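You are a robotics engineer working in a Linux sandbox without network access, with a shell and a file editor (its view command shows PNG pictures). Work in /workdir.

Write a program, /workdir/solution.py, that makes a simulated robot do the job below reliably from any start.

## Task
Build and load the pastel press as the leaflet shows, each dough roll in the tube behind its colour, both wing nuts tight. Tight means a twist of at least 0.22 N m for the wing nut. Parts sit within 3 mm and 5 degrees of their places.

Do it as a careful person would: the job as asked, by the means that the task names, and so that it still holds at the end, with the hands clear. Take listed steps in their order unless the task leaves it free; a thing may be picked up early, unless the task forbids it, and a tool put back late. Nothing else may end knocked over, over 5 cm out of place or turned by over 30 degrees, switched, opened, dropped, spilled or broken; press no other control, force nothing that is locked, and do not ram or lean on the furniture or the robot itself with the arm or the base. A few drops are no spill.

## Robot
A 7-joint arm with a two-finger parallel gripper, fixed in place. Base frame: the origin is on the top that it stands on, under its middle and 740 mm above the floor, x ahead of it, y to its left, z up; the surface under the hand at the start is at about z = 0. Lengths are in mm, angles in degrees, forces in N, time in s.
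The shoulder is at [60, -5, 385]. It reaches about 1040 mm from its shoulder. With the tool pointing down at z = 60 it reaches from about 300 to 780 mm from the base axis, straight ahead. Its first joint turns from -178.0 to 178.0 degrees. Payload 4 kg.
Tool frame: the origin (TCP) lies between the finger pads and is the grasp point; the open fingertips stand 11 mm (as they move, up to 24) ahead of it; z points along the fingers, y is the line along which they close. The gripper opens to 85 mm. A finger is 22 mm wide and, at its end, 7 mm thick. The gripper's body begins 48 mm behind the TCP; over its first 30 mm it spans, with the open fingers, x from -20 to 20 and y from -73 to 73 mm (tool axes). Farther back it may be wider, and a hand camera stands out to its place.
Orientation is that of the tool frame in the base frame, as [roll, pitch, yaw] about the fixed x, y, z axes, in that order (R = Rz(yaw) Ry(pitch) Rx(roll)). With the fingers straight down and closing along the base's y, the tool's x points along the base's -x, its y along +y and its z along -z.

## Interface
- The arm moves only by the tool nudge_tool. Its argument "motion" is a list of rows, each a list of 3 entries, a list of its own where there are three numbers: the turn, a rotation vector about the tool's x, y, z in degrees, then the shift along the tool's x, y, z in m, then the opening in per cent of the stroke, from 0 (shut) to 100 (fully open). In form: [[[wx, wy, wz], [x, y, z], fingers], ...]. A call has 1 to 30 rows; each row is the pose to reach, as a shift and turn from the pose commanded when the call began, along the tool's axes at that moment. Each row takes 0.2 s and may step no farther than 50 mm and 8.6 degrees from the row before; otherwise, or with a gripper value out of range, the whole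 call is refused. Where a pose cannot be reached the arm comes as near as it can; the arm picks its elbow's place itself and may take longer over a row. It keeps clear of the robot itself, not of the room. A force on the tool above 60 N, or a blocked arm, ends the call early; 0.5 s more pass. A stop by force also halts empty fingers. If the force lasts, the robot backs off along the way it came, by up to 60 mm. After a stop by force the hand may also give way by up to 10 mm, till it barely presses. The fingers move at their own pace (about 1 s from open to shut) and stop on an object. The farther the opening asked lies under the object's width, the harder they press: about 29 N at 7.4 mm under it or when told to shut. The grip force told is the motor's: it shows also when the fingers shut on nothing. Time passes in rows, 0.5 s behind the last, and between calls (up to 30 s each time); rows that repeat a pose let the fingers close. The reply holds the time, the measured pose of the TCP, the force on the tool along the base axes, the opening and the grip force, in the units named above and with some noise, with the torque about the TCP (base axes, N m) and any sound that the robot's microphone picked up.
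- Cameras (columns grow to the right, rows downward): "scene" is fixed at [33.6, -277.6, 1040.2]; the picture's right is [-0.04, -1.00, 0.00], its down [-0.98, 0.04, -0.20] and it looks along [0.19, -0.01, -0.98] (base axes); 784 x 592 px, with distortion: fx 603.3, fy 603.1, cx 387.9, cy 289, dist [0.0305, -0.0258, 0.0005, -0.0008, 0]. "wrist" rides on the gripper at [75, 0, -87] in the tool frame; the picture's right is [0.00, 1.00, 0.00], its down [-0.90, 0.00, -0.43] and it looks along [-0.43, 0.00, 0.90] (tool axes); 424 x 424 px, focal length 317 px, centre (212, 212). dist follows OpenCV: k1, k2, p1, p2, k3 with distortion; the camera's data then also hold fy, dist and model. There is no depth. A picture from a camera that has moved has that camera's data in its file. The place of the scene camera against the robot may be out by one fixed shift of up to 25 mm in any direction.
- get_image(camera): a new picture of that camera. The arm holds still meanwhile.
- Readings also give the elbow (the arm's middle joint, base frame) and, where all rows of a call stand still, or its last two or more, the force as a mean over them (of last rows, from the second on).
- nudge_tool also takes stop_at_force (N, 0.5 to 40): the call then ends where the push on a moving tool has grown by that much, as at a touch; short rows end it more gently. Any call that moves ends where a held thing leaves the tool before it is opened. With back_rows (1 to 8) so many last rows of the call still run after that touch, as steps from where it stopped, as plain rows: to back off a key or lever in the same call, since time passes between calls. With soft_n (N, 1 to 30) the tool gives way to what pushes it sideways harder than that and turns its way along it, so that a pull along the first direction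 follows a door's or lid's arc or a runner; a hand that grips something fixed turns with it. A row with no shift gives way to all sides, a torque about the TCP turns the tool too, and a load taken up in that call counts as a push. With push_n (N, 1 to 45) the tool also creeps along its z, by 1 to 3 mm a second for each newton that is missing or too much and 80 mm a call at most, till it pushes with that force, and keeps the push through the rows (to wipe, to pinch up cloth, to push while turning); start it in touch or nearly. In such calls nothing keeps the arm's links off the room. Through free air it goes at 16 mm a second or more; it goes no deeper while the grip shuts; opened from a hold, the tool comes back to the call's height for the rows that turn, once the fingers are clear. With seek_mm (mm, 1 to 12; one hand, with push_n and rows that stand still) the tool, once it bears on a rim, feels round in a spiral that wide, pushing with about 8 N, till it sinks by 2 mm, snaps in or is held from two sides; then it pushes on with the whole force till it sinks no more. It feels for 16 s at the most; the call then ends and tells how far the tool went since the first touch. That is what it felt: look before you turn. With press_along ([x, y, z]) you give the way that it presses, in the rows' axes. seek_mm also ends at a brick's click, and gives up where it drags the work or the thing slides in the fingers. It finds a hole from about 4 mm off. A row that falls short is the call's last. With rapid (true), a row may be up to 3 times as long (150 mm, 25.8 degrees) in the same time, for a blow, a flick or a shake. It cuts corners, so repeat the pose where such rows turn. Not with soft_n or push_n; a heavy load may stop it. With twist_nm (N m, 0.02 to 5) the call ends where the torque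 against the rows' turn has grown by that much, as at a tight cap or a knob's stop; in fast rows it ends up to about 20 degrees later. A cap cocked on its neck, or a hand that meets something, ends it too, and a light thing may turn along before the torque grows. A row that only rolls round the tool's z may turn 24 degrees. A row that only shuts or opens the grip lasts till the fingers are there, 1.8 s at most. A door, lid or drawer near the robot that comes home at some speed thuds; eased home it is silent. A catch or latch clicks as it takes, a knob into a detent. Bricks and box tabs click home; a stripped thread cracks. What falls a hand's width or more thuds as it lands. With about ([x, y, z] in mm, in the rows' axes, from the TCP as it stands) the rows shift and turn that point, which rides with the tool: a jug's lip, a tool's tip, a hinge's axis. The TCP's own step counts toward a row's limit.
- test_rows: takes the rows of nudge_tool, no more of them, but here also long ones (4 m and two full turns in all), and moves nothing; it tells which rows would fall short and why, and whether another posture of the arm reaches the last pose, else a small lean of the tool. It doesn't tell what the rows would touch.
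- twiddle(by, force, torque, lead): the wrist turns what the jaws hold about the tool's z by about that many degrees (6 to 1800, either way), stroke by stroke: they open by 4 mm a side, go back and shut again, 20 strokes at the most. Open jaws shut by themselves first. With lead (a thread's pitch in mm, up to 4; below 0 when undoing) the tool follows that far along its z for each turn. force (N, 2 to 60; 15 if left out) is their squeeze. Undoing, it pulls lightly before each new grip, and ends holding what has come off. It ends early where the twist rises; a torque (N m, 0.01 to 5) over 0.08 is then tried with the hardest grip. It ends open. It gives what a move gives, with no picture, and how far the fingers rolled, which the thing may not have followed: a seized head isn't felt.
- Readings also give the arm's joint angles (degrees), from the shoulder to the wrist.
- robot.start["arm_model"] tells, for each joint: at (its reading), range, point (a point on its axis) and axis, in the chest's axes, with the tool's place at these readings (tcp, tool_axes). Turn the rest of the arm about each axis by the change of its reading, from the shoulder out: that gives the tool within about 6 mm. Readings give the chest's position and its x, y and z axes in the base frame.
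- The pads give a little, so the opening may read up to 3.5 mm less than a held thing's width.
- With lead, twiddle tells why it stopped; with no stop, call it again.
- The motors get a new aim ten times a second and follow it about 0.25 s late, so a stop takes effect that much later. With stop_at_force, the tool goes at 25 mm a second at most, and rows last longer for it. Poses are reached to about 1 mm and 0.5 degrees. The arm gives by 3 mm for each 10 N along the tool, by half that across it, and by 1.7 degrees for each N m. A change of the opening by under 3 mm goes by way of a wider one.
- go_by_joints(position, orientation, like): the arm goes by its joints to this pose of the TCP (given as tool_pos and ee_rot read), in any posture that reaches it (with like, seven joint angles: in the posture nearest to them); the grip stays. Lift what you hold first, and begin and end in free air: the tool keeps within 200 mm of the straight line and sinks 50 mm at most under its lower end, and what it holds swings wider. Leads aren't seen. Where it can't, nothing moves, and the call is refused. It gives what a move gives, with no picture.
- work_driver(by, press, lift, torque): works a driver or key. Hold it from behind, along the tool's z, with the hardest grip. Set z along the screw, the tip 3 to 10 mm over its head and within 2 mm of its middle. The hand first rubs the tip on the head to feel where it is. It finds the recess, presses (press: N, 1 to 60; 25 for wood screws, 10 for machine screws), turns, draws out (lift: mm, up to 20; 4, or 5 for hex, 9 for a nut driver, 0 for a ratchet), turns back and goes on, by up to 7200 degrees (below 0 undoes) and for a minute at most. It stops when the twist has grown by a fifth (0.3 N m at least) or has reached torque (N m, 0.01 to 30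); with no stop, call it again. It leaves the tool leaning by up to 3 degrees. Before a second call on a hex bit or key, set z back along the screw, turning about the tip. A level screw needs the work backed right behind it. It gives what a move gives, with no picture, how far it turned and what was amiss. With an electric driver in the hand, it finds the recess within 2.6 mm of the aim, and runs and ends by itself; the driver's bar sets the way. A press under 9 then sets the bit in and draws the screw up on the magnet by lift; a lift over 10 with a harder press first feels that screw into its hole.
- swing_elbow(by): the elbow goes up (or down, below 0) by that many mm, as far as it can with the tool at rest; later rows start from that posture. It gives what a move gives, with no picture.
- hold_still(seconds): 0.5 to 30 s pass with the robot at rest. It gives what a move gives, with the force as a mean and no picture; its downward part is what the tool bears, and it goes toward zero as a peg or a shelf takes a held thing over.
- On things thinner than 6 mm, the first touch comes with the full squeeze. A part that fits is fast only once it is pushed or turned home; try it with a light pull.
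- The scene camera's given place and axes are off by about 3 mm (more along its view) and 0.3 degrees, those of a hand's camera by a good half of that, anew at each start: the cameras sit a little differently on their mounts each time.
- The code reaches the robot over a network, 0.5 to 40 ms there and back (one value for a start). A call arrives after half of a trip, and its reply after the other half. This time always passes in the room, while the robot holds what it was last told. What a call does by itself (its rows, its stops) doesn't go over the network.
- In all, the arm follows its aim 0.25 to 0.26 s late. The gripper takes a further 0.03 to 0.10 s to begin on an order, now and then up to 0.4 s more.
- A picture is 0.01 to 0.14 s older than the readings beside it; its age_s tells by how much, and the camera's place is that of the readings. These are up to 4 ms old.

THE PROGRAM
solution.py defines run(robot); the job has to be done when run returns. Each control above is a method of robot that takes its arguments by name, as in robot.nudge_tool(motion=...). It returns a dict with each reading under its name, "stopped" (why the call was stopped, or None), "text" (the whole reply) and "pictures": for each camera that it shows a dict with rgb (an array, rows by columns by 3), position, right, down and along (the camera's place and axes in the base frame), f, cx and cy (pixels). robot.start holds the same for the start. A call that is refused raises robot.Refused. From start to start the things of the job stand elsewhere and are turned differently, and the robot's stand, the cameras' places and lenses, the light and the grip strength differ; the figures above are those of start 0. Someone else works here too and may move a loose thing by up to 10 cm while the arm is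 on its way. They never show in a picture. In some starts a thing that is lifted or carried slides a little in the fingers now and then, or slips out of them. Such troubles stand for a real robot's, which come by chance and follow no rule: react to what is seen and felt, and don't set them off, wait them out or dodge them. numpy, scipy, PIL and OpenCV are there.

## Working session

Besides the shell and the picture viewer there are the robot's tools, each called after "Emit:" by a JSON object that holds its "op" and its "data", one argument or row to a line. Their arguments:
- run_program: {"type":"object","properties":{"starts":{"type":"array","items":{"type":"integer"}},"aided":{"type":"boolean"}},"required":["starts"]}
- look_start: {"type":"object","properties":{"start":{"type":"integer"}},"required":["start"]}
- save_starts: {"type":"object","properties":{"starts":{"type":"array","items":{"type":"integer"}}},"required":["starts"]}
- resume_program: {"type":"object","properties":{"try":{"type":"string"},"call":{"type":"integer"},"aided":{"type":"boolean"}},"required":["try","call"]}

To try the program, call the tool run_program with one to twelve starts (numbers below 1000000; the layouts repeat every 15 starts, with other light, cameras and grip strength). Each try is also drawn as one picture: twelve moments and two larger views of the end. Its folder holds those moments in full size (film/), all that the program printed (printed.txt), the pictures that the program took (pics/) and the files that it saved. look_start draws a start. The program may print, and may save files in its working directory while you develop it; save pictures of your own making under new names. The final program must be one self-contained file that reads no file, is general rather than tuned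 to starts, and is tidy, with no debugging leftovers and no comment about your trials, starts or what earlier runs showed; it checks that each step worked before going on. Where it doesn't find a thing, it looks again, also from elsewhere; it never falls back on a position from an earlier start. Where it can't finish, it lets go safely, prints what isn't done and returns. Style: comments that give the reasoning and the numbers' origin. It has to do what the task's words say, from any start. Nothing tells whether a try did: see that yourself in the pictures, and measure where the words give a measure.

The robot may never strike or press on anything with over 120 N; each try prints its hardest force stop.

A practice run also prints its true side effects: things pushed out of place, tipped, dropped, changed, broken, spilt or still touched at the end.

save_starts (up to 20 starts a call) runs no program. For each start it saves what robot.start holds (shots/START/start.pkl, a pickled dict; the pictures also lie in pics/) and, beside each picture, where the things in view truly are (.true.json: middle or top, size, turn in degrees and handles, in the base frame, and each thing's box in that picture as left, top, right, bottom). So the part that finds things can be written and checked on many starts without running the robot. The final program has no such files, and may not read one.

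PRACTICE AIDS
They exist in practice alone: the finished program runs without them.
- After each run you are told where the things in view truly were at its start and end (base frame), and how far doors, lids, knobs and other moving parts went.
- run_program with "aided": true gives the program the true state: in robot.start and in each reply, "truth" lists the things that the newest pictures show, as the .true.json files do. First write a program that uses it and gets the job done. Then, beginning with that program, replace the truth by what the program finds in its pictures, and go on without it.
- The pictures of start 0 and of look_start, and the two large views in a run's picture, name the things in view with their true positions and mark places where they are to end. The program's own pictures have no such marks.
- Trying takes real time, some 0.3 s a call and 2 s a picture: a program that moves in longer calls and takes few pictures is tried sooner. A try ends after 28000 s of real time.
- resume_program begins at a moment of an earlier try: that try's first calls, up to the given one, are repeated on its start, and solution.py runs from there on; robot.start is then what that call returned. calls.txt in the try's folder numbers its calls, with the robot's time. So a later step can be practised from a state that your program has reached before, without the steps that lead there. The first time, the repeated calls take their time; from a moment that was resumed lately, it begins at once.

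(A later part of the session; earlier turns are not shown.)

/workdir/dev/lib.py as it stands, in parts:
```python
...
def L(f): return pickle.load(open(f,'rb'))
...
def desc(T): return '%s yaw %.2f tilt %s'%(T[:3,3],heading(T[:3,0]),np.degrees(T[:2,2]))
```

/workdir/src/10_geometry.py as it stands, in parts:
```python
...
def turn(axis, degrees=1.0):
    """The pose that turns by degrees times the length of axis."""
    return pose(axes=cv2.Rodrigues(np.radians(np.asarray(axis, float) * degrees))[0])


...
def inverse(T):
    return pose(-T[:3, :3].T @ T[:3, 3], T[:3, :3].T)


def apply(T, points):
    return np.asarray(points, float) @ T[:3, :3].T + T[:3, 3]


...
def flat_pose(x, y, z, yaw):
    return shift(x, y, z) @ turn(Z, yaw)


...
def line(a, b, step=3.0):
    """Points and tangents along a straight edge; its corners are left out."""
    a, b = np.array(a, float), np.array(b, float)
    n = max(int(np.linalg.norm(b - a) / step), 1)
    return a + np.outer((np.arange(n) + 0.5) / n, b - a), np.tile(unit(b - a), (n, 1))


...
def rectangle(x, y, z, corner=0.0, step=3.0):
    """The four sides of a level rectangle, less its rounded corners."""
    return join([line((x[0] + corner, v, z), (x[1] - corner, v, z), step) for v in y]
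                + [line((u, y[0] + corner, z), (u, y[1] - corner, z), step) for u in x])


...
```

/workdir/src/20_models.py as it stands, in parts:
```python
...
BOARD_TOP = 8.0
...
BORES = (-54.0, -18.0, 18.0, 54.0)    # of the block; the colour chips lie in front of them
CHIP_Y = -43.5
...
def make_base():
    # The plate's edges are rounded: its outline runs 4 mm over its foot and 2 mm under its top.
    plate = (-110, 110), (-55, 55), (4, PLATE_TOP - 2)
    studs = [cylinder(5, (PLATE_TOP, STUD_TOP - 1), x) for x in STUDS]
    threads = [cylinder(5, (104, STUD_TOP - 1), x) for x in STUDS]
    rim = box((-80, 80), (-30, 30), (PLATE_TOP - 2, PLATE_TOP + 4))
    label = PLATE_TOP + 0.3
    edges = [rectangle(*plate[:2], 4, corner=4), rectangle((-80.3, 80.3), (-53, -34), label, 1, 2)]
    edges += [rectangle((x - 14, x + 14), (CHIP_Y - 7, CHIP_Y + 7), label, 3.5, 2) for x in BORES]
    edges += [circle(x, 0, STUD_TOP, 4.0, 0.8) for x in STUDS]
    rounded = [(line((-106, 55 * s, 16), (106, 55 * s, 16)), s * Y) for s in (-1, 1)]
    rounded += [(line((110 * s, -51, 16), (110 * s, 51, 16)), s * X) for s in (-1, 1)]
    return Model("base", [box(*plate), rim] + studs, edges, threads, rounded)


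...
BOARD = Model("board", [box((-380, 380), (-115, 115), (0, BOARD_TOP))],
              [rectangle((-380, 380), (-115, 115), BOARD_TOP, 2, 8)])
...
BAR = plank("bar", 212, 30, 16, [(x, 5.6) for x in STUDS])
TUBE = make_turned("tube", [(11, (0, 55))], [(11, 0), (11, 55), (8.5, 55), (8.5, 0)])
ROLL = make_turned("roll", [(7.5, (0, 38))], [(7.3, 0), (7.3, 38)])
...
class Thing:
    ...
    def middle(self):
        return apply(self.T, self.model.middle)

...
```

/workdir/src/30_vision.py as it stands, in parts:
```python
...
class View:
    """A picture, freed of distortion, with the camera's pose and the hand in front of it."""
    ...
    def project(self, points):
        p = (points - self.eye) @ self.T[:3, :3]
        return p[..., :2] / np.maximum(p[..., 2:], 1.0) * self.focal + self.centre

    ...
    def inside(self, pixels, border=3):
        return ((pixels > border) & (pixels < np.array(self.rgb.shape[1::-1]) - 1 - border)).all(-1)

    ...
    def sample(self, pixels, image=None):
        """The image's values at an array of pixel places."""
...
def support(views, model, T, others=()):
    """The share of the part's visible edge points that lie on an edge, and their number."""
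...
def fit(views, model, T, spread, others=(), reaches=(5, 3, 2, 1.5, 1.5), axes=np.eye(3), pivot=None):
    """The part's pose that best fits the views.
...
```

View /workdir/v/a.png

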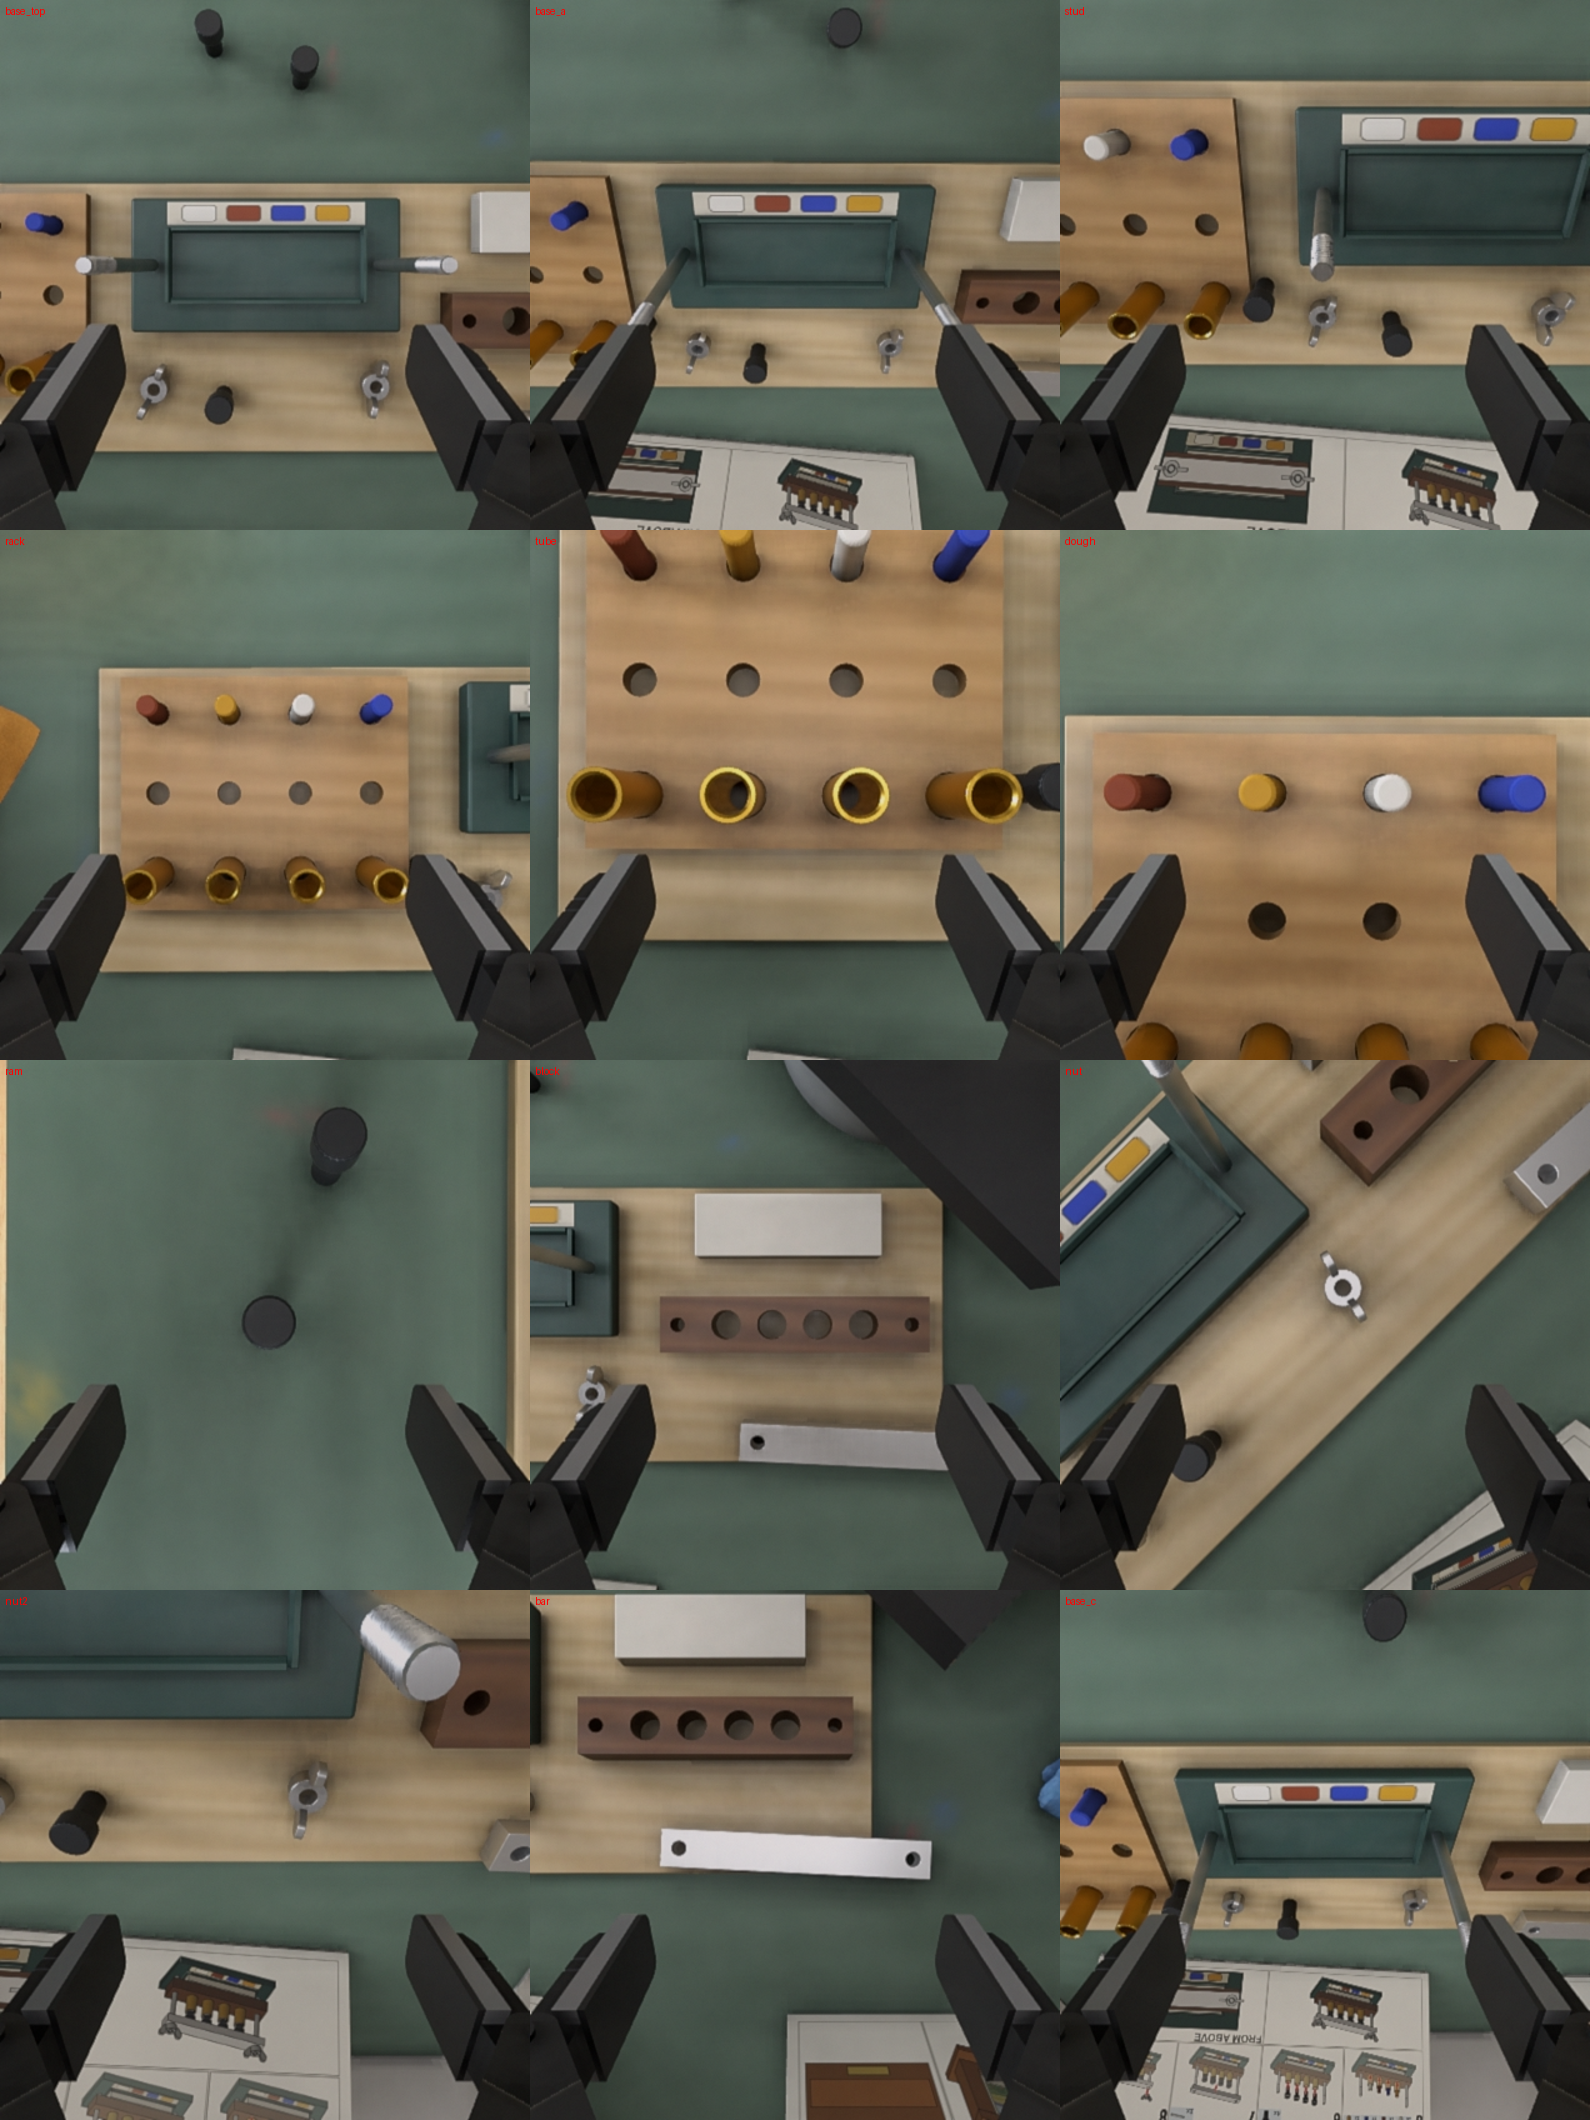

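View /workdir/v/b.png

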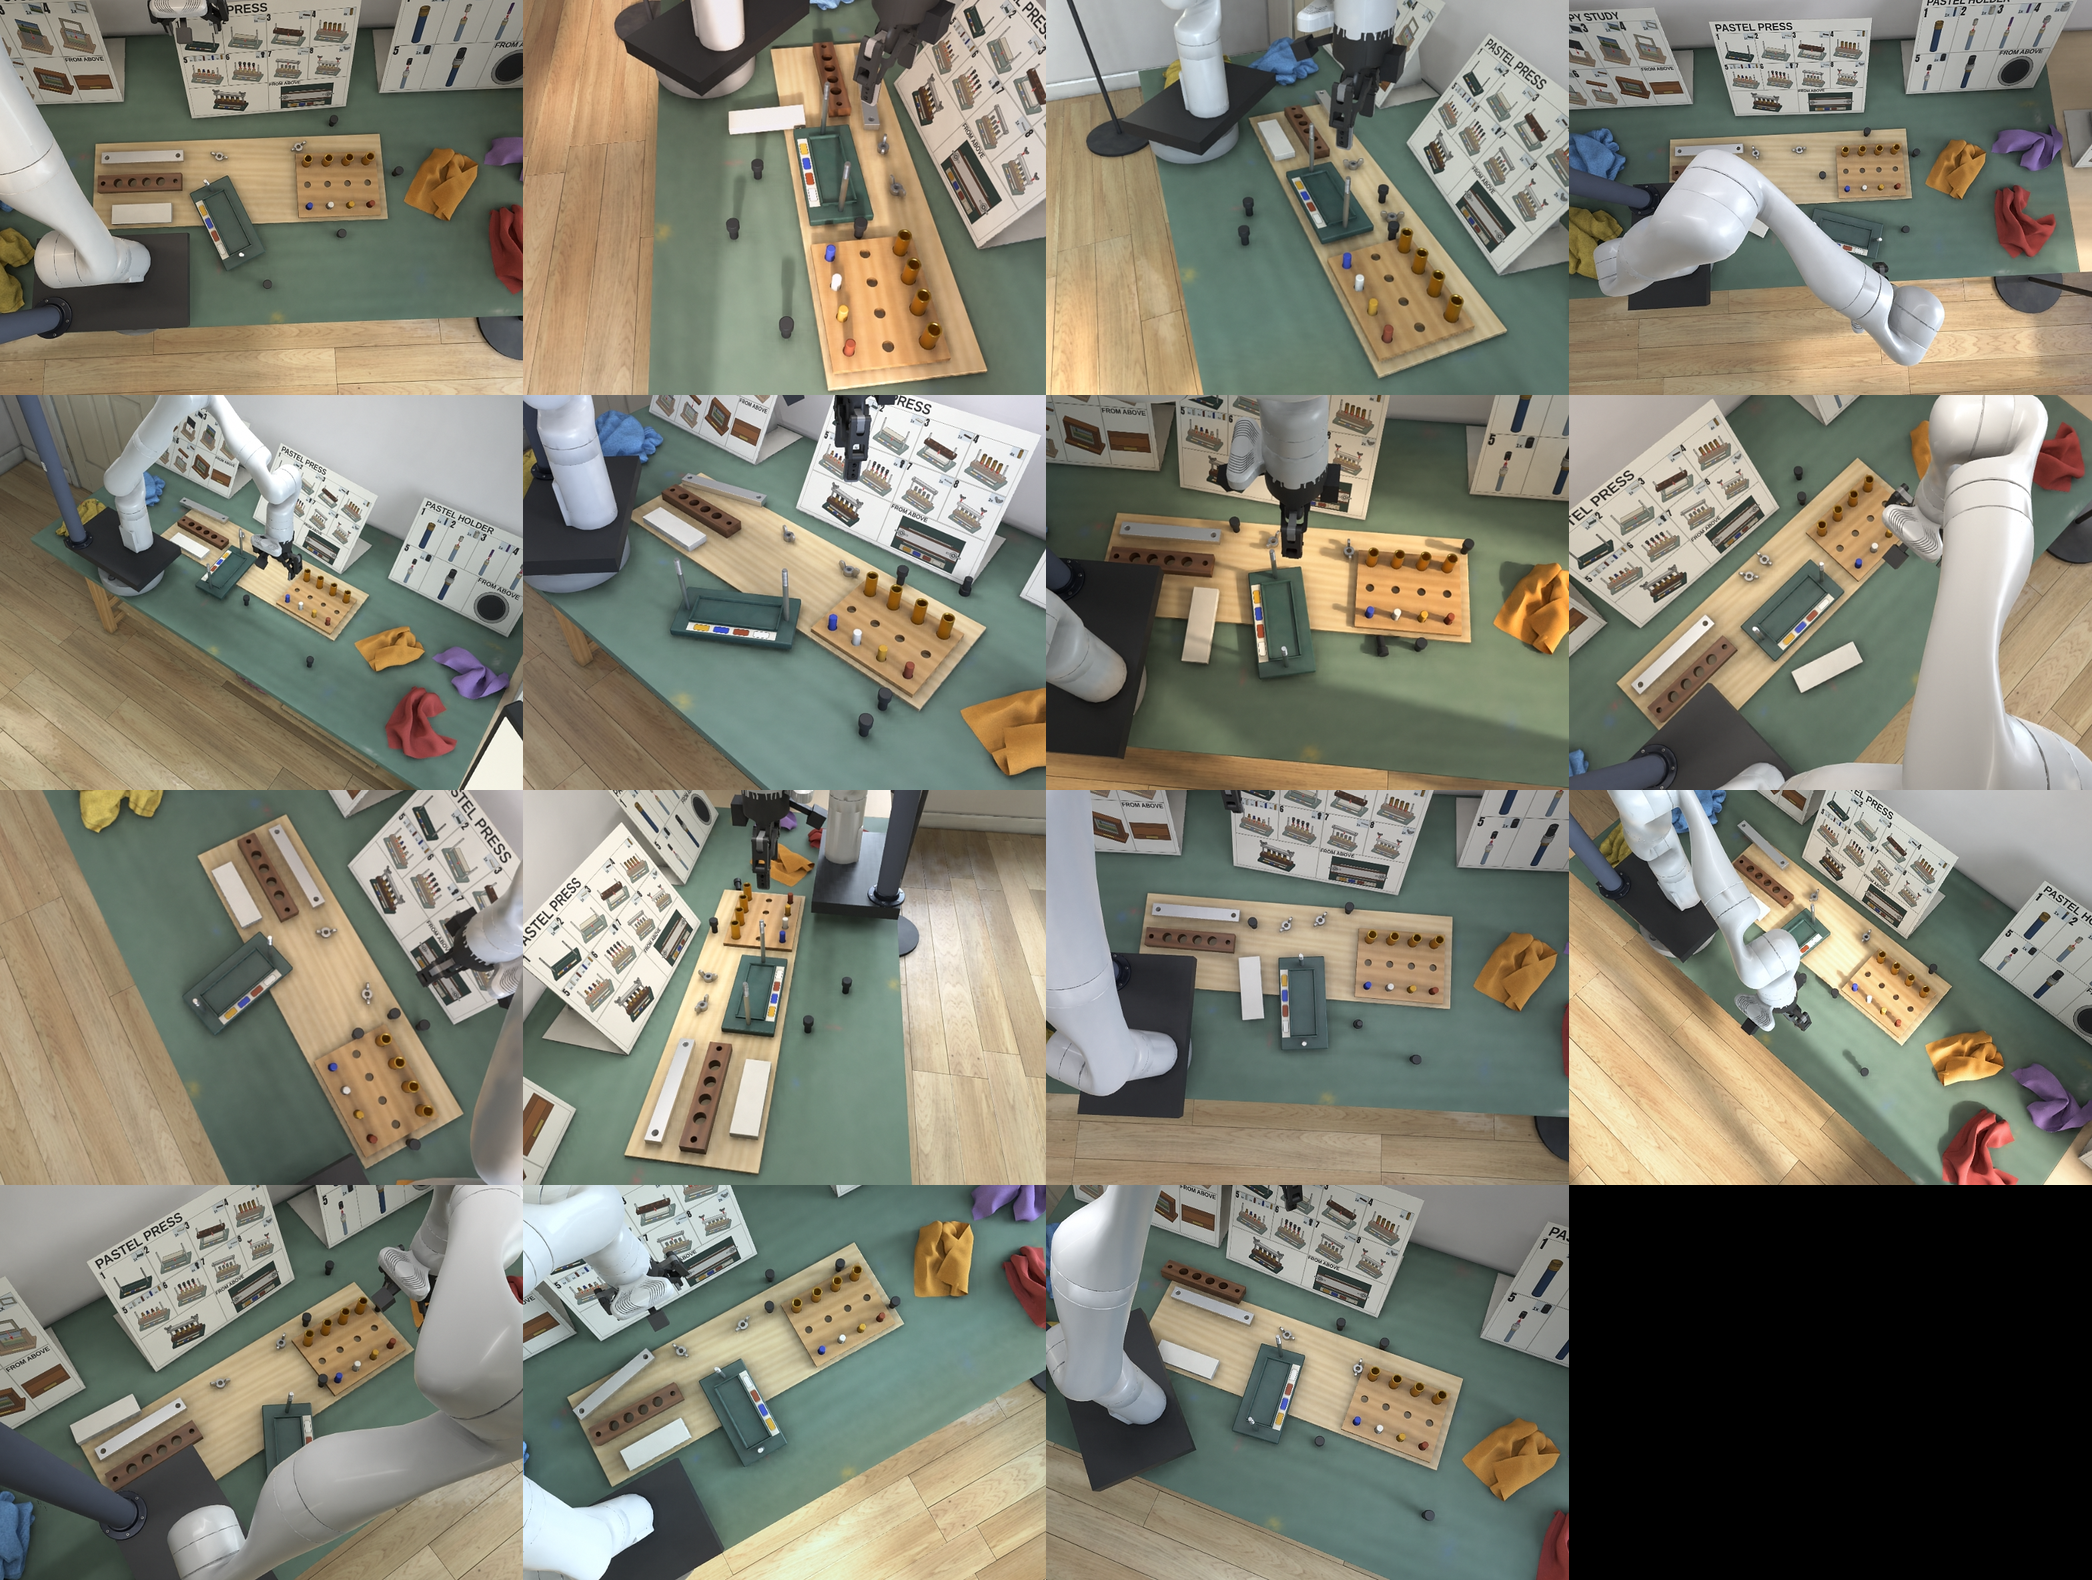

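```bash
cd /workdir; head -c 1500 runs/007_start2/log.txt; python3 - <<'E'
import pickle
f=open('/workdir/runs/007_start2/log.pkl','rb')
for i in range(3):
    n,name,kw,rep=pickle.load(f); print(name,{k:(v if k not in('pictures','text','arm_model') else (list(v) if k=='pictures' else '..')) for k,v in rep.items()})
    if i==0: print(rep['arm_model']['range']); print({k:v for k,v in rep['pictures']['wrist'].items() if k!='rgb'})
E
```

```text
0 start {} => t: 0.0 | tool_pos: [494.2, -226.4, 306.4] | ee_rot: [-180.0, 0.1, -180.0] | contact_force: [0.6, -0.1, -0.4] | wrist_torque: [0.01, -0.01, 0.04] | grip_width: 85.4 | finger_force: 0.0 | joint angles: [-10.2, 30.6, 27.7, 87.1, -15.0, 65.9, -139.3]
1 go_by_joints {'position': [np.float64(400.0), np.float64(0.0), np.float64(250.0)], 'orientation': [np.float64(180.0), np.float64(0.0), np.float64(29.999999999999993)], 'like': [np.float64(-0.18791507134674781), np.float64(17.040416829974706), np.float64(0.0), np.float64(119.36381338273222), np.float64(8.795544877485574e-15), np.float64(43.595769787293094), np.float64(30.18351758487882)]} => t: 9.2 | tool_pos: [400.5, -0.3, 250.4] | ee_rot: [-179.9, -0.2, 29.8] | contact_force: [-0.6, -0.5, -0.6] | wrist_torque: [0.0, 0.0, 0.01] | grip_width: 85.4 | finger_force: 0.1 | joint angles: [-0.9, 17.0, -0.5, 119.3, 0.0, 43.6, 30.2]
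2 nudge_tool {'rows': 1, 'last': [[0.0, 0.0, 0.0], [0.0, 0.0, 0.0], 100]} => t: 9.9 | tool_pos: [400.5, -0.4, 250.3] | ee_rot: [-179.9, -0.1, 29.8] | contact_force: [-0.5, 0.3, -0.2] | mean force: [0.2, -0.17, 0.09] | wrist_torque: [0.02, 0.0, -0.01] | grip_width: 85.4 | finger_force: 0.1 | joint angles: [-0.9, 17.0, -0.5, 119.3, 0.0, 43.6, 30.2]
3 nudge_tool {'rows': 1, 'last': [[0.0, 0.0, 0.0], [0.0, 0.0, 0.0], 100]} => t: 10.7 | tool_pos: [400.5, -0.4, 250.3] | ee_rot: [-179.9, -0.2, 29.8] | contact_force: [-0.2, 0.3, 0.4] | mean force: [-0.06, -0.34, 0.02] | wrist_torque: [0.0, -0.04, -0.01] | start {'stopped': None, 'text': '..', 't': 0.0, 'tool_pos': [494.2, -226.4, 306.4], 'ee_rot': [-180.0, 0.1, -180.0], 'contact_force': [0.6, -0.1, -0.4], 'wrist_torque': [0.01, -0.01, 0.04], 'grip_width': 85.4, 'finger_force': 0.0, 'joint angles': [-10.2, 30.6, 27.7, 87.1, -15.0, 65.9, -139.3], 'elbow': [273.7, -44.5, 744.0], 'chest position': [-0.1, -0.1, 384.9], 'chest axes': [[1.0, 0.0, 0.0], [0.0, 1.0, 0.0], [0.0, 0.0, 1.0]], 'truth': [{'name': 'pastel press base', 'centre': [401.0, -94.0, 78.0], 'size': [220.0, 110.0, 140.0], 'yaw': -45.0, 'tilt': 0, 'foot_top_z': [8.0, 148.0]}, {'name': 'plaster slab', 'centre': [199.0, 58.0, 16.0], 'size': [150.0, 50.0, 16.0], 'yaw': -45.0, 'tilt': 0, 'foot_top_z': [8.0, 24.0]}, {'name': 'mould block', 'centre': [252.0, 118.0, 19.0], 'size': [212.0, 44.0, 22.0], 'yaw': -45.0, 'tilt': 0, 'foot_top_z': [8.0, 30.0]}, {'name': 'pressure bar', 'centre': [279.0, 232.0, 16.0], 'size': [212.0, 30.0, 16.0], 'yaw': 132.0, 'tilt': 0, 'foot_top_z': [8.0, 24.0]}, {'name': 'mould tube', 'centre': [585.0, -161.0, 36.0], 'size': [22.0, 22.0, 55.0], 'yaw': -45.0, 'tilt': 0, 'foot_top_z': [8.0, 63.0]}, {'name': 'yellow dough roll', 'centre': [576.0, -316.0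, 27.0], 'size': [15.0, 15.0, 38.0], 'yaw': -45.0, 'tilt': 0, 'foot_top_z': [8.0, 46.0]}, {'name': 'ram', 'centre': [299.0, -259.0, 20.0], 'size': [22.0, 22.0, 40.0], 'yaw': 112.0, 'tilt': 0, 'foot_top_z': [0.0, 40.0]}, {'name': 'mould tube', 'centre': [622.0, -197.0, 36.0], 'size': [22.0, 22.0, 55.0], 'yaw': -45.0, 'tilt': 0, 'foot_top_z': [8.0, 63.0]}, {'name': 'blue dough roll', 'centre': [503.0, -243.0, 27.0], 'size': [15.0, 15.0, 38.0], 'yaw': -45.0, 'tilt': 0, 'foot_top_z': [8.0, 46.0]}, {'name': 'ram', 'centre': [504.0, -42.0, 28.0], 'size': [22.0, 22.0, 40.0], 'yaw': -77.0, 'tilt': 0, 'foot_top_z': [8.0, 48.0]}, {'name': 'mould tube', 'centre': [658.0, -234.0, 36.0], 'size': [22.0, 22.0, 55.0], 'yaw': -45.0, 'tilt': 0, 'foot_top_z': [8.0, 63.0]}, {'name': 'brown dough roll', 'centre': [613.0, -353.0, 27.0], 'size': [15.0, 15.0, 38.0], 'yaw': -45.0, 'tilt': 0, 'foot_top_z': [8.0, 46.0]}, {'name': 'ram', 'centre': [266.0, -186.0, 20.0], 'size': [22.0, 22.0, 40.0], 'yaw': 82.0, 'tilt': 0, 'foot_top_z': [0.0, 40.0]}, {'name': 'mould tube', 'centre': [695.0, -271.0, 36.0], 'size': [22.0, 22.0, 55.0], 'yaw': -45.0, 'tilt': 0, 'foot_top_z': [8.0, 63.0]}, {'name': 'white dough roll', 'centre': [540.0, -279.0, 27.0], 'size': [15.0, 15.0, 38.0], 'yaw': -45.0, 'tilt': 0, 'foot_top_z': [8.0, 46.0]}, {'name': 'ram', 'centre': [555.0, -136.0, 28.0], 'size': [22.0, 22.0, 40.0], 'yaw': -150.0, 'tilt': 0, 'foot_top_z': [8.0, 48.0]}], 'pictures': ['scene', 'wrist'], 'arm_model': '..'}
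[[-175.0, 175.0], [-126.0, 126.0], [-175.0, 175.0], [2.0, 145.0], [-175.0, 175.0], [-117.0, 117.0], [-175.0, 175.0]]
{'position': array([ 419.8, -226.1,  393.8]), 'right': array([ 6.e-04,  1.e+00, -4.e-04]), 'down': array([ 9.020e-01, -4.000e-04,  4.316e-01]), 'along': array([ 4.316e-01, -6.000e-04, -9.020e-01]), 'f': 316.7, 'cx': 212.0, 'cy': 212.0, 'age_s': 0.032}
go_by_joints {'stopped': None, 'text': '..', 't': 9.2, 'tool_pos': [400.5, -0.3, 250.4], 'ee_rot': [-179.9, -0.2, 29.8], 'contact_force': [-0.6, -0.5, -0.6], 'wrist_torque': [0.0, 0.0, 0.01], 'grip_width': 85.4, 'finger_force': 0.1, 'joint angles': [-0.9, 17.0, -0.5, 119.3, 0.0, 43.6, 30.2], 'elbow': [180.2, -4.3, 787.1], 'chest position': [-0.1, -0.1, 384.9], 'chest axes': [[1.0, 0.0, 0.0], [0.0, 1.0, 0.0], [0.0, 0.0, 1.0]], 'truth': [{'name': 'pastel press base', 'centre': [401.0, -94.0, 78.0], 'size': [220.0, 110.0, 140.0], 'yaw': -45.0, 'tilt': 0, 'foot_top_z': [8.0, 148.0]}, {'name': 'plaster slab', 'centre': [199.0, 58.0, 16.0], 'size': [150.0, 50.0, 16.0], 'yaw': -45.0, 'tilt': 0, 'foot_top_z': [8.0, 24.0]}, {'name': 'mould block', 'centre': [252.0, 118.0, 19.0], 'size': [212.0, 44.0, 22.0], 'yaw': -45.0, 'tilt': 0, 'foot_top_z': [8.0, 30.0]}, {'name': 'pressure bar', 'centre': [279.0, 232.0, 16.0], 'size': [212.0, 30.0, 16.0], 'yaw': 132.0, 'tilt': 0, 'foot_top_z': [8.0, 24.0]}, {'name': 'mould tube', 'centre': [585.0, -161.0, 36.0], 'size': [22.0, 22.0, 55.0], 'yaw': -45.0, 'tilt': 0, 'foot_top_z': [8.0, 63.0]}, {'name': 'yellow dough roll', 'centre': [576.0, -316.0, 27.0], 'size': [15.0, 15.0, 38.0], 'yaw': -45.0, 'tilt': 0, 'foot_top_z': [8.0, 46.0]}, {'name': 'ram', 'centre': [299.0, -259.0, 20.0], 'size': [22.0, 22.0, 40.0], 'yaw': 112.0, 'tilt': 0, 'foot_top_z': [0.0, 40.0]}, {'name': 'mould tube',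 'centre': [622.0, -197.0, 36.0], 'size': [22.0, 22.0, 55.0], 'yaw': -45.0, 'tilt': 0, 'foot_top_z': [8.0, 63.0]}, {'name': 'blue dough roll', 'centre': [503.0, -243.0, 27.0], 'size': [15.0, 15.0, 38.0], 'yaw': -45.0, 'tilt': 0, 'foot_top_z': [8.0, 46.0]}, {'name': 'ram', 'centre': [504.0, -42.0, 28.0], 'size': [22.0, 22.0, 40.0], 'yaw': -77.0, 'tilt': 0, 'foot_top_z': [8.0, 48.0]}, {'name': 'mould tube', 'centre': [658.0, -234.0, 36.0], 'size': [22.0, 22.0, 55.0], 'yaw': -45.0, 'tilt': 0, 'foot_top_z': [8.0, 63.0]}, {'name': 'brown dough roll', 'centre': [613.0, -353.0, 27.0], 'size': [15.0, 15.0, 38.0], 'yaw': -45.0, 'tilt': 0, 'foot_top_z': [8.0, 46.0]}, {'name': 'ram', 'centre': [266.0, -186.0, 20.0], 'size': [22.0, 22.0, 40.0], 'yaw': 82.0, 'tilt': 0, 'foot_top_z': [0.0, 40.0]}, {'name': 'mould tube', 'centre': [695.0, -271.0, 36.0], 'size': [22.0, 22.0, 55.0], 'yaw': -45.0, 'tilt': 0, 'foot_top_z': [8.0, 63.0]}, {'name': 'white dough roll', 'centre': [540.0, -279.0, 27.0], 'size': [15.0, 15.0, 38.0], 'yaw': -45.0, 'tilt': 0, 'foot_top_z': [8.0, 46.0]}, {'name': 'ram', 'centre': [555.0, -136.0, 28.0], 'size': [22.0, 22.0, 40.0], 'yaw': -150.0, 'tilt': 0, 'foot_top_z': [8.0, 48.0]}], 'pictures': []}
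nudge_tool {'stopped': None, 'text': '..', 't': 9.9, 'tool_pos': [400.5, -0.4, 250.3], 'ee_rot': [-179.9, -0.1, 29.8], 'contact_force': [-0.5, 0.3, -0.2], 'mean force': [0.2, -0.17, 0.09], 'wrist_torque': [0.02, 0.0, -0.01], 'grip_width': 85.4, 'finger_force': 0.1, 'joint angles': [-0.9, 17.0, -0.5, 119.3, 0.0, 43.6, 30.2], 'elbow': [180.2, -4.3, 787.1], "joints allow a turn about the tool's z of": [290.0, -230.0], 'chest position': [-0.1, -0.1, 384.9], 'chest axes': [[1.0, 0.0, 0.0], [0.0, 1.0, 0.0], [0.0, 0.0, 1.0]], 'truth': [{'name': 'pastel press base', 'centre': [401.0, -94.0, 78.0], 'size': [220.0, 110.0, 140.0], 'yaw': -45.0, 'tilt': 0, 'foot_top_z': [8.0, 148.0]}, {'name': 'plaster slab', 'centre': [199.0, 58.0, 16.0], 'size': [150.0, 50.0, 16.0], 'yaw': -45.0, 'tilt': 0, 'foot_top_z': [8.0, 24.0]}, {'name': 'mould block', 'centre': [252.0, 118.0, 19.0], 'size': [212.0, 44.0, 22.0], 'yaw': -45.0, 'tilt': 0, 'foot_top_z': [8.0, 30.0]}, {'name': 'pressure bar', 'centre': [279.0, 232.0, 16.0], 'size': [212.0, 30.0, 16.0], 'yaw': 132.0, 'tilt': 0, 'foot_top_z': [8.0, 24.0]}, {'name': 'mould tube', 'centre': [585.0, -161.0, 36.0], 'size': [22.0, 22.0, 55.0], 'yaw': -45.0, 'tilt': 0, 'foot_top_z': [8.0, 63.0]}, {'name': 'yellow dough roll', 'centre': [576.0, -316.0, 27.0], 'size': [15.0, 15.0, 38.0], 'yaw': -45.0, 'tilt': 0, 'foot_top_z': [8.0, 46.0]}, {'name': 'ram', 'centre': [299.0, -259.0, 20.0], 'size': [22.0, 22.0, 40.0], 'yaw': 112.0, 'tilt': 0, 'foot_top_z': [0.0, 40.0]}, {'name': 'mould tube', 'centre': [622.0, -197.0, 36.0], 'size': [22.0, 22.0, 55.0], 'yaw': -45.0, 'tilt': 0, 'foot_top_z': [8.0, 63.0]}, {'name': 'blue dough roll', 'centre': [503.0, -243.0, 27.0], 'size': [15.0, 15.0, 38.0], 'yaw': -45.0, 'tilt': 0, 'foot_top_z': [8.0, 46.0]}, {'name': 'ram',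 'centre': [504.0, -42.0, 28.0], 'size': [22.0, 22.0, 40.0], 'yaw': -77.0, 'tilt': 0, 'foot_top_z': [8.0, 48.0]}, {'name': 'mould tube', 'centre': [658.0, -234.0, 36.0], 'size': [22.0, 22.0, 55.0], 'yaw': -45.0, 'tilt': 0, 'foot_top_z': [8.0, 63.0]}, {'name': 'brown dough roll', 'centre': [613.0, -353.0, 27.0], 'size': [15.0, 15.0, 38.0], 'yaw': -45.0, 'tilt': 0, 'foot_top_z': [8.0, 46.0]}, {'name': 'ram', 'centre': [266.0, -186.0, 20.0], 'size': [22.0, 22.0, 40.0], 'yaw': 82.0, 'tilt': 0, 'foot_top_z': [0.0, 40.0]}, {'name': 'mould tube', 'centre': [695.0, -271.0, 36.0], 'size': [22.0, 22.0, 55.0], 'yaw': -45.0, 'tilt': 0, 'foot_top_z': [8.0, 63.0]}, {'name': 'white dough roll', 'centre': [540.0, -279.0, 27.0], 'size': [15.0, 15.0, 38.0], 'yaw': -45.0, 'tilt': 0, 'foot_top_z': [8.0, 46.0]}, {'name': 'ram', 'centre': [555.0, -136.0, 28.0], 'size': [22.0, 22.0, 40.0], 'yaw': -150.0, 'tilt': 0, 'foot_top_z': [8.0, 48.0]}], 'pictures': []}
```

```bash
cd /workdir; python3 - <<'E'
import re
s=open('src/20_models.py').read()
s=s.replace('''    edges = [rectangle(*plate[:2], 4, corner=4), rectangle((-80.3, 80.3), (-53, -34), label, 1, 2)]
    edges += [rectangle((x - 14, x + 14), (CHIP_Y - 7, CHIP_Y + 7), label, 3.5, 2) for x in BORES]''','''    edges = [rectangle(*plate[:2], 4, corner=4)]
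    edges += [line((x, -52, label), (x, -35, label), 2) for x in (-80.3, 80.3)]
    edges += [rectangle((x - 14.2, x + 14.2), (CHIP_Y - 8, CHIP_Y + 8), label, 4, 2) for x in BORES]''')
s=s.replace("[(11, 0), (11, 55), (8.5, 55), (8.5, 0)]","[(11, 0), (10.9, 54.8), (8.1, 54.8), (8.1, 0)]")
open('src/20_models.py','w').write(s)
E
cat > dev/b1.py <<'E'
import sys; sys.path.insert(0,'/workdir/dev')
from lib import *
import json,time
def level_picture(view, z, middle, half, step):
    ticks = np.arange(-half, half + step / 2, step)
    places = np.stack(np.broadcast_arrays(middle[0] + ticks[None], middle[1] + ticks[:, None], z), -1)
    pixels = view.project(places)
    return places, view.sample(pixels), view.inside(pixels)
def find_board(view):
    step=8
    places, rgb, seen = level_picture(view, BOARD_TOP, (200,0), 1000, step)
    warm = np.clip((rgb[...,0]-rgb[...,1])/(rgb.sum(2)+30)/0.03,-1,1)*seen
    ticks=np.arange(-60,61)*step
    u,v=np.meshgrid(ticks,ticks)
    best=(-9,None)
    for yaw in range(0,180,2):
        p=apply(turn(Z,-yaw),np.stack([u,v,0*u],-1))
        out=(np.abs(p[...,:2])-BOARD.size[:2]/2).max(-1)
        inner,ring=(out<0)&(out>-50),(out>0)&(out<40)
        k=(inner/inner.sum()-1.5*ring/ring.sum()).astype(np.float32)
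        sc=cv2.filter2D(warm,-1,k,borderType=cv2.BORDER_CONSTANT)
        i=np.unravel_index(sc.argmax(),sc.shape)
        if sc[i]>best[0]: best=(sc[i],flat_pose(*places[i][:2],0,yaw))
    return best
ims=[]
for s in range(15):
    st=L(f'shots/{s}/start.pkl'); v=View(st['pictures']['scene'])
    t=time.time(); sc,T=find_board(v); t=time.time()-t
    T2=fit([v],BOARD,T,(15,15,0.01,0.01,0.01,2),reaches=(8,5,3,2,1.5))
    tr=json.load(open(f'shots/{s}/pics/000_scene.true.json'))['things']
    rolls=[x['centre'] for x in tr if 'roll' in x['name']]; tubes=[x['centre'] for x in tr if 'tube' in x['name']]
    c=(np.mean(rolls,0)+np.mean(tubes,0))/2
    print(s,round(sc,2),round(t,1),desc(T),'->',desc(T2),support([v],BOARD,T2),apply(inverse(T2),c)[:2], apply(inverse(T2),(0,0,0))[:2])
E
python3 dev/b1.py
```

```text
0 1.98 1.0 [ 272. -240.    0.] yaw 90.00 tilt [0. 0.] -> [ 273.22 -236.46   -0.  ] yaw 89.81 tilt [0. 0.] (np.float64(0.8521847071656291), 244) [-268.64   30.35] [235.58 273.99]
1 1.45 1.1 [432. -48.   0.] yaw 136.00 tilt [0. 0.] -> [436.19 -50.02   0.  ] yaw 134.95 tilt [-0. -0.] (np.float64(0.7353059879316235), 244) [-261.33   30.85] [343.59 273.34]
2 1.82 1.1 [424. -80.   0.] yaw 136.00 tilt [0. 0.] -> [429.19 -82.35   0.  ] yaw 135.09 tilt [-0. -0.] (np.float64(0.8495024693166284), 244) [-243.39    3.63] [362.1  244.68]
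3 1.81 1.0 [344. 272.   0.] yaw 0.00 tilt [0. 0.] -> [343.4  271.43  -0.  ] yaw -0.36 tilt [-0.  0.] (np.float64(0.7031450014873204), 244) [261.78 -27.81] [-341.71 -273.56]
4 1.8 1.1 [ 280. -328.    0.] yaw 90.00 tilt [0. 0.] -> [ 284.1 -326.4   -0. ] yaw 89.33 tilt [0. 0.] (np.float64(0.6469015752227114), 244) [-271.43   25.92] [323.04 287.92]
5 1.96 1.2 [432. -48.   0.] yaw 134.00 tilt [0. 0.] -> [432.44 -48.09  -0.  ] yaw 134.99 tilt [0.01 0.  ] (np.float64(0.7585315991961018), 244) [-265.32   29.75] [339.76 271.81]
6 1.71 1.2 [336. 264.   0.] yaw 0.00 tilt [0. 0.] -> [336.58 262.8   -0.  ] yaw 0.19 tilt [0. 0.] (np.float64(0.6364933233464408), 244) [268.35 -21.7 ] [-337.46 -261.67]
7 1.69 0.9 [352. 248.   0.] yaw 0.00 tilt [0. 0.] -> [356.01 247.1   -0.  ] yaw 0.05 tilt [0. 0.] (np.float64(0.7427892868501853), 244) [248.99  -5.3 ] [-356.21 -246.8 ]
8 1.96 0.9 [ 440. -256.    0.] yaw 0.00 tilt [0. 0.] -> [ 435.66 -259.75   -0.  ] yaw 0.00 tilt [ 0. -0.] (np.float64(0.8714046140174493), 244) [-240.66   17.77] [-435.64  259.78]
9 1.96 1.1 [240. 456.   0.] yaw 90.00 tilt [0. 0.] -> [243.51 457.56   0.  ] yaw 89.95 tilt [-0.  0.] (np.float64(0.8556616732741549), 244) [-262.56    1.29] [-457.77  243.12]
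10 1.85 1.2 [328. 272.   0.] yaw 178.00 tilt [0. 0.] -> [324.77 268.2   -0.  ] yaw 177.93 tilt [0. 0.] (np.float64(0.6202358960956674), 244) [-274.32   25.07] [314.88 279.75]
11 1.67 1.0 [ 248. -344.    0.] yaw 90.00 tilt [0. 0.] -> [ 246.69 -343.99   -0.  ] yaw 90.25 tilt [ 0. -0.] (np.float64(0.6744929652844462), 244) [-260.99    5.86] [345.08 245.16]
12 1.65 1.0 [288. 272.   0.] yaw 0.00 tilt [0. 0.] -> [285.24 269.66  -0.  ] yaw 0.10 tilt [0. 0.] (np.float64(0.7122567680808246), 244) [269.71 -28.12] [-285.7  -269.18]
13 1.67 1.1 [ 240. -352.    0.] yaw 90.00 tilt [0. 0.] -> [ 243.53 -350.8    -0.  ] yaw 90.48 tilt [0. 0.] (np.float64(0.8505237066535818), 244) [-241.66    5.08] [352.85 240.56]
14 1.58 1.2 [424. -16.   0.] yaw 132.00 tilt [0. 0.] -> [412.37 -20.63   0.  ] yaw 134.89 tilt [ 0. -0.] (np.float64(0.747728463548169), 244) [-248.87   34.61] [305.65 277.59]
```

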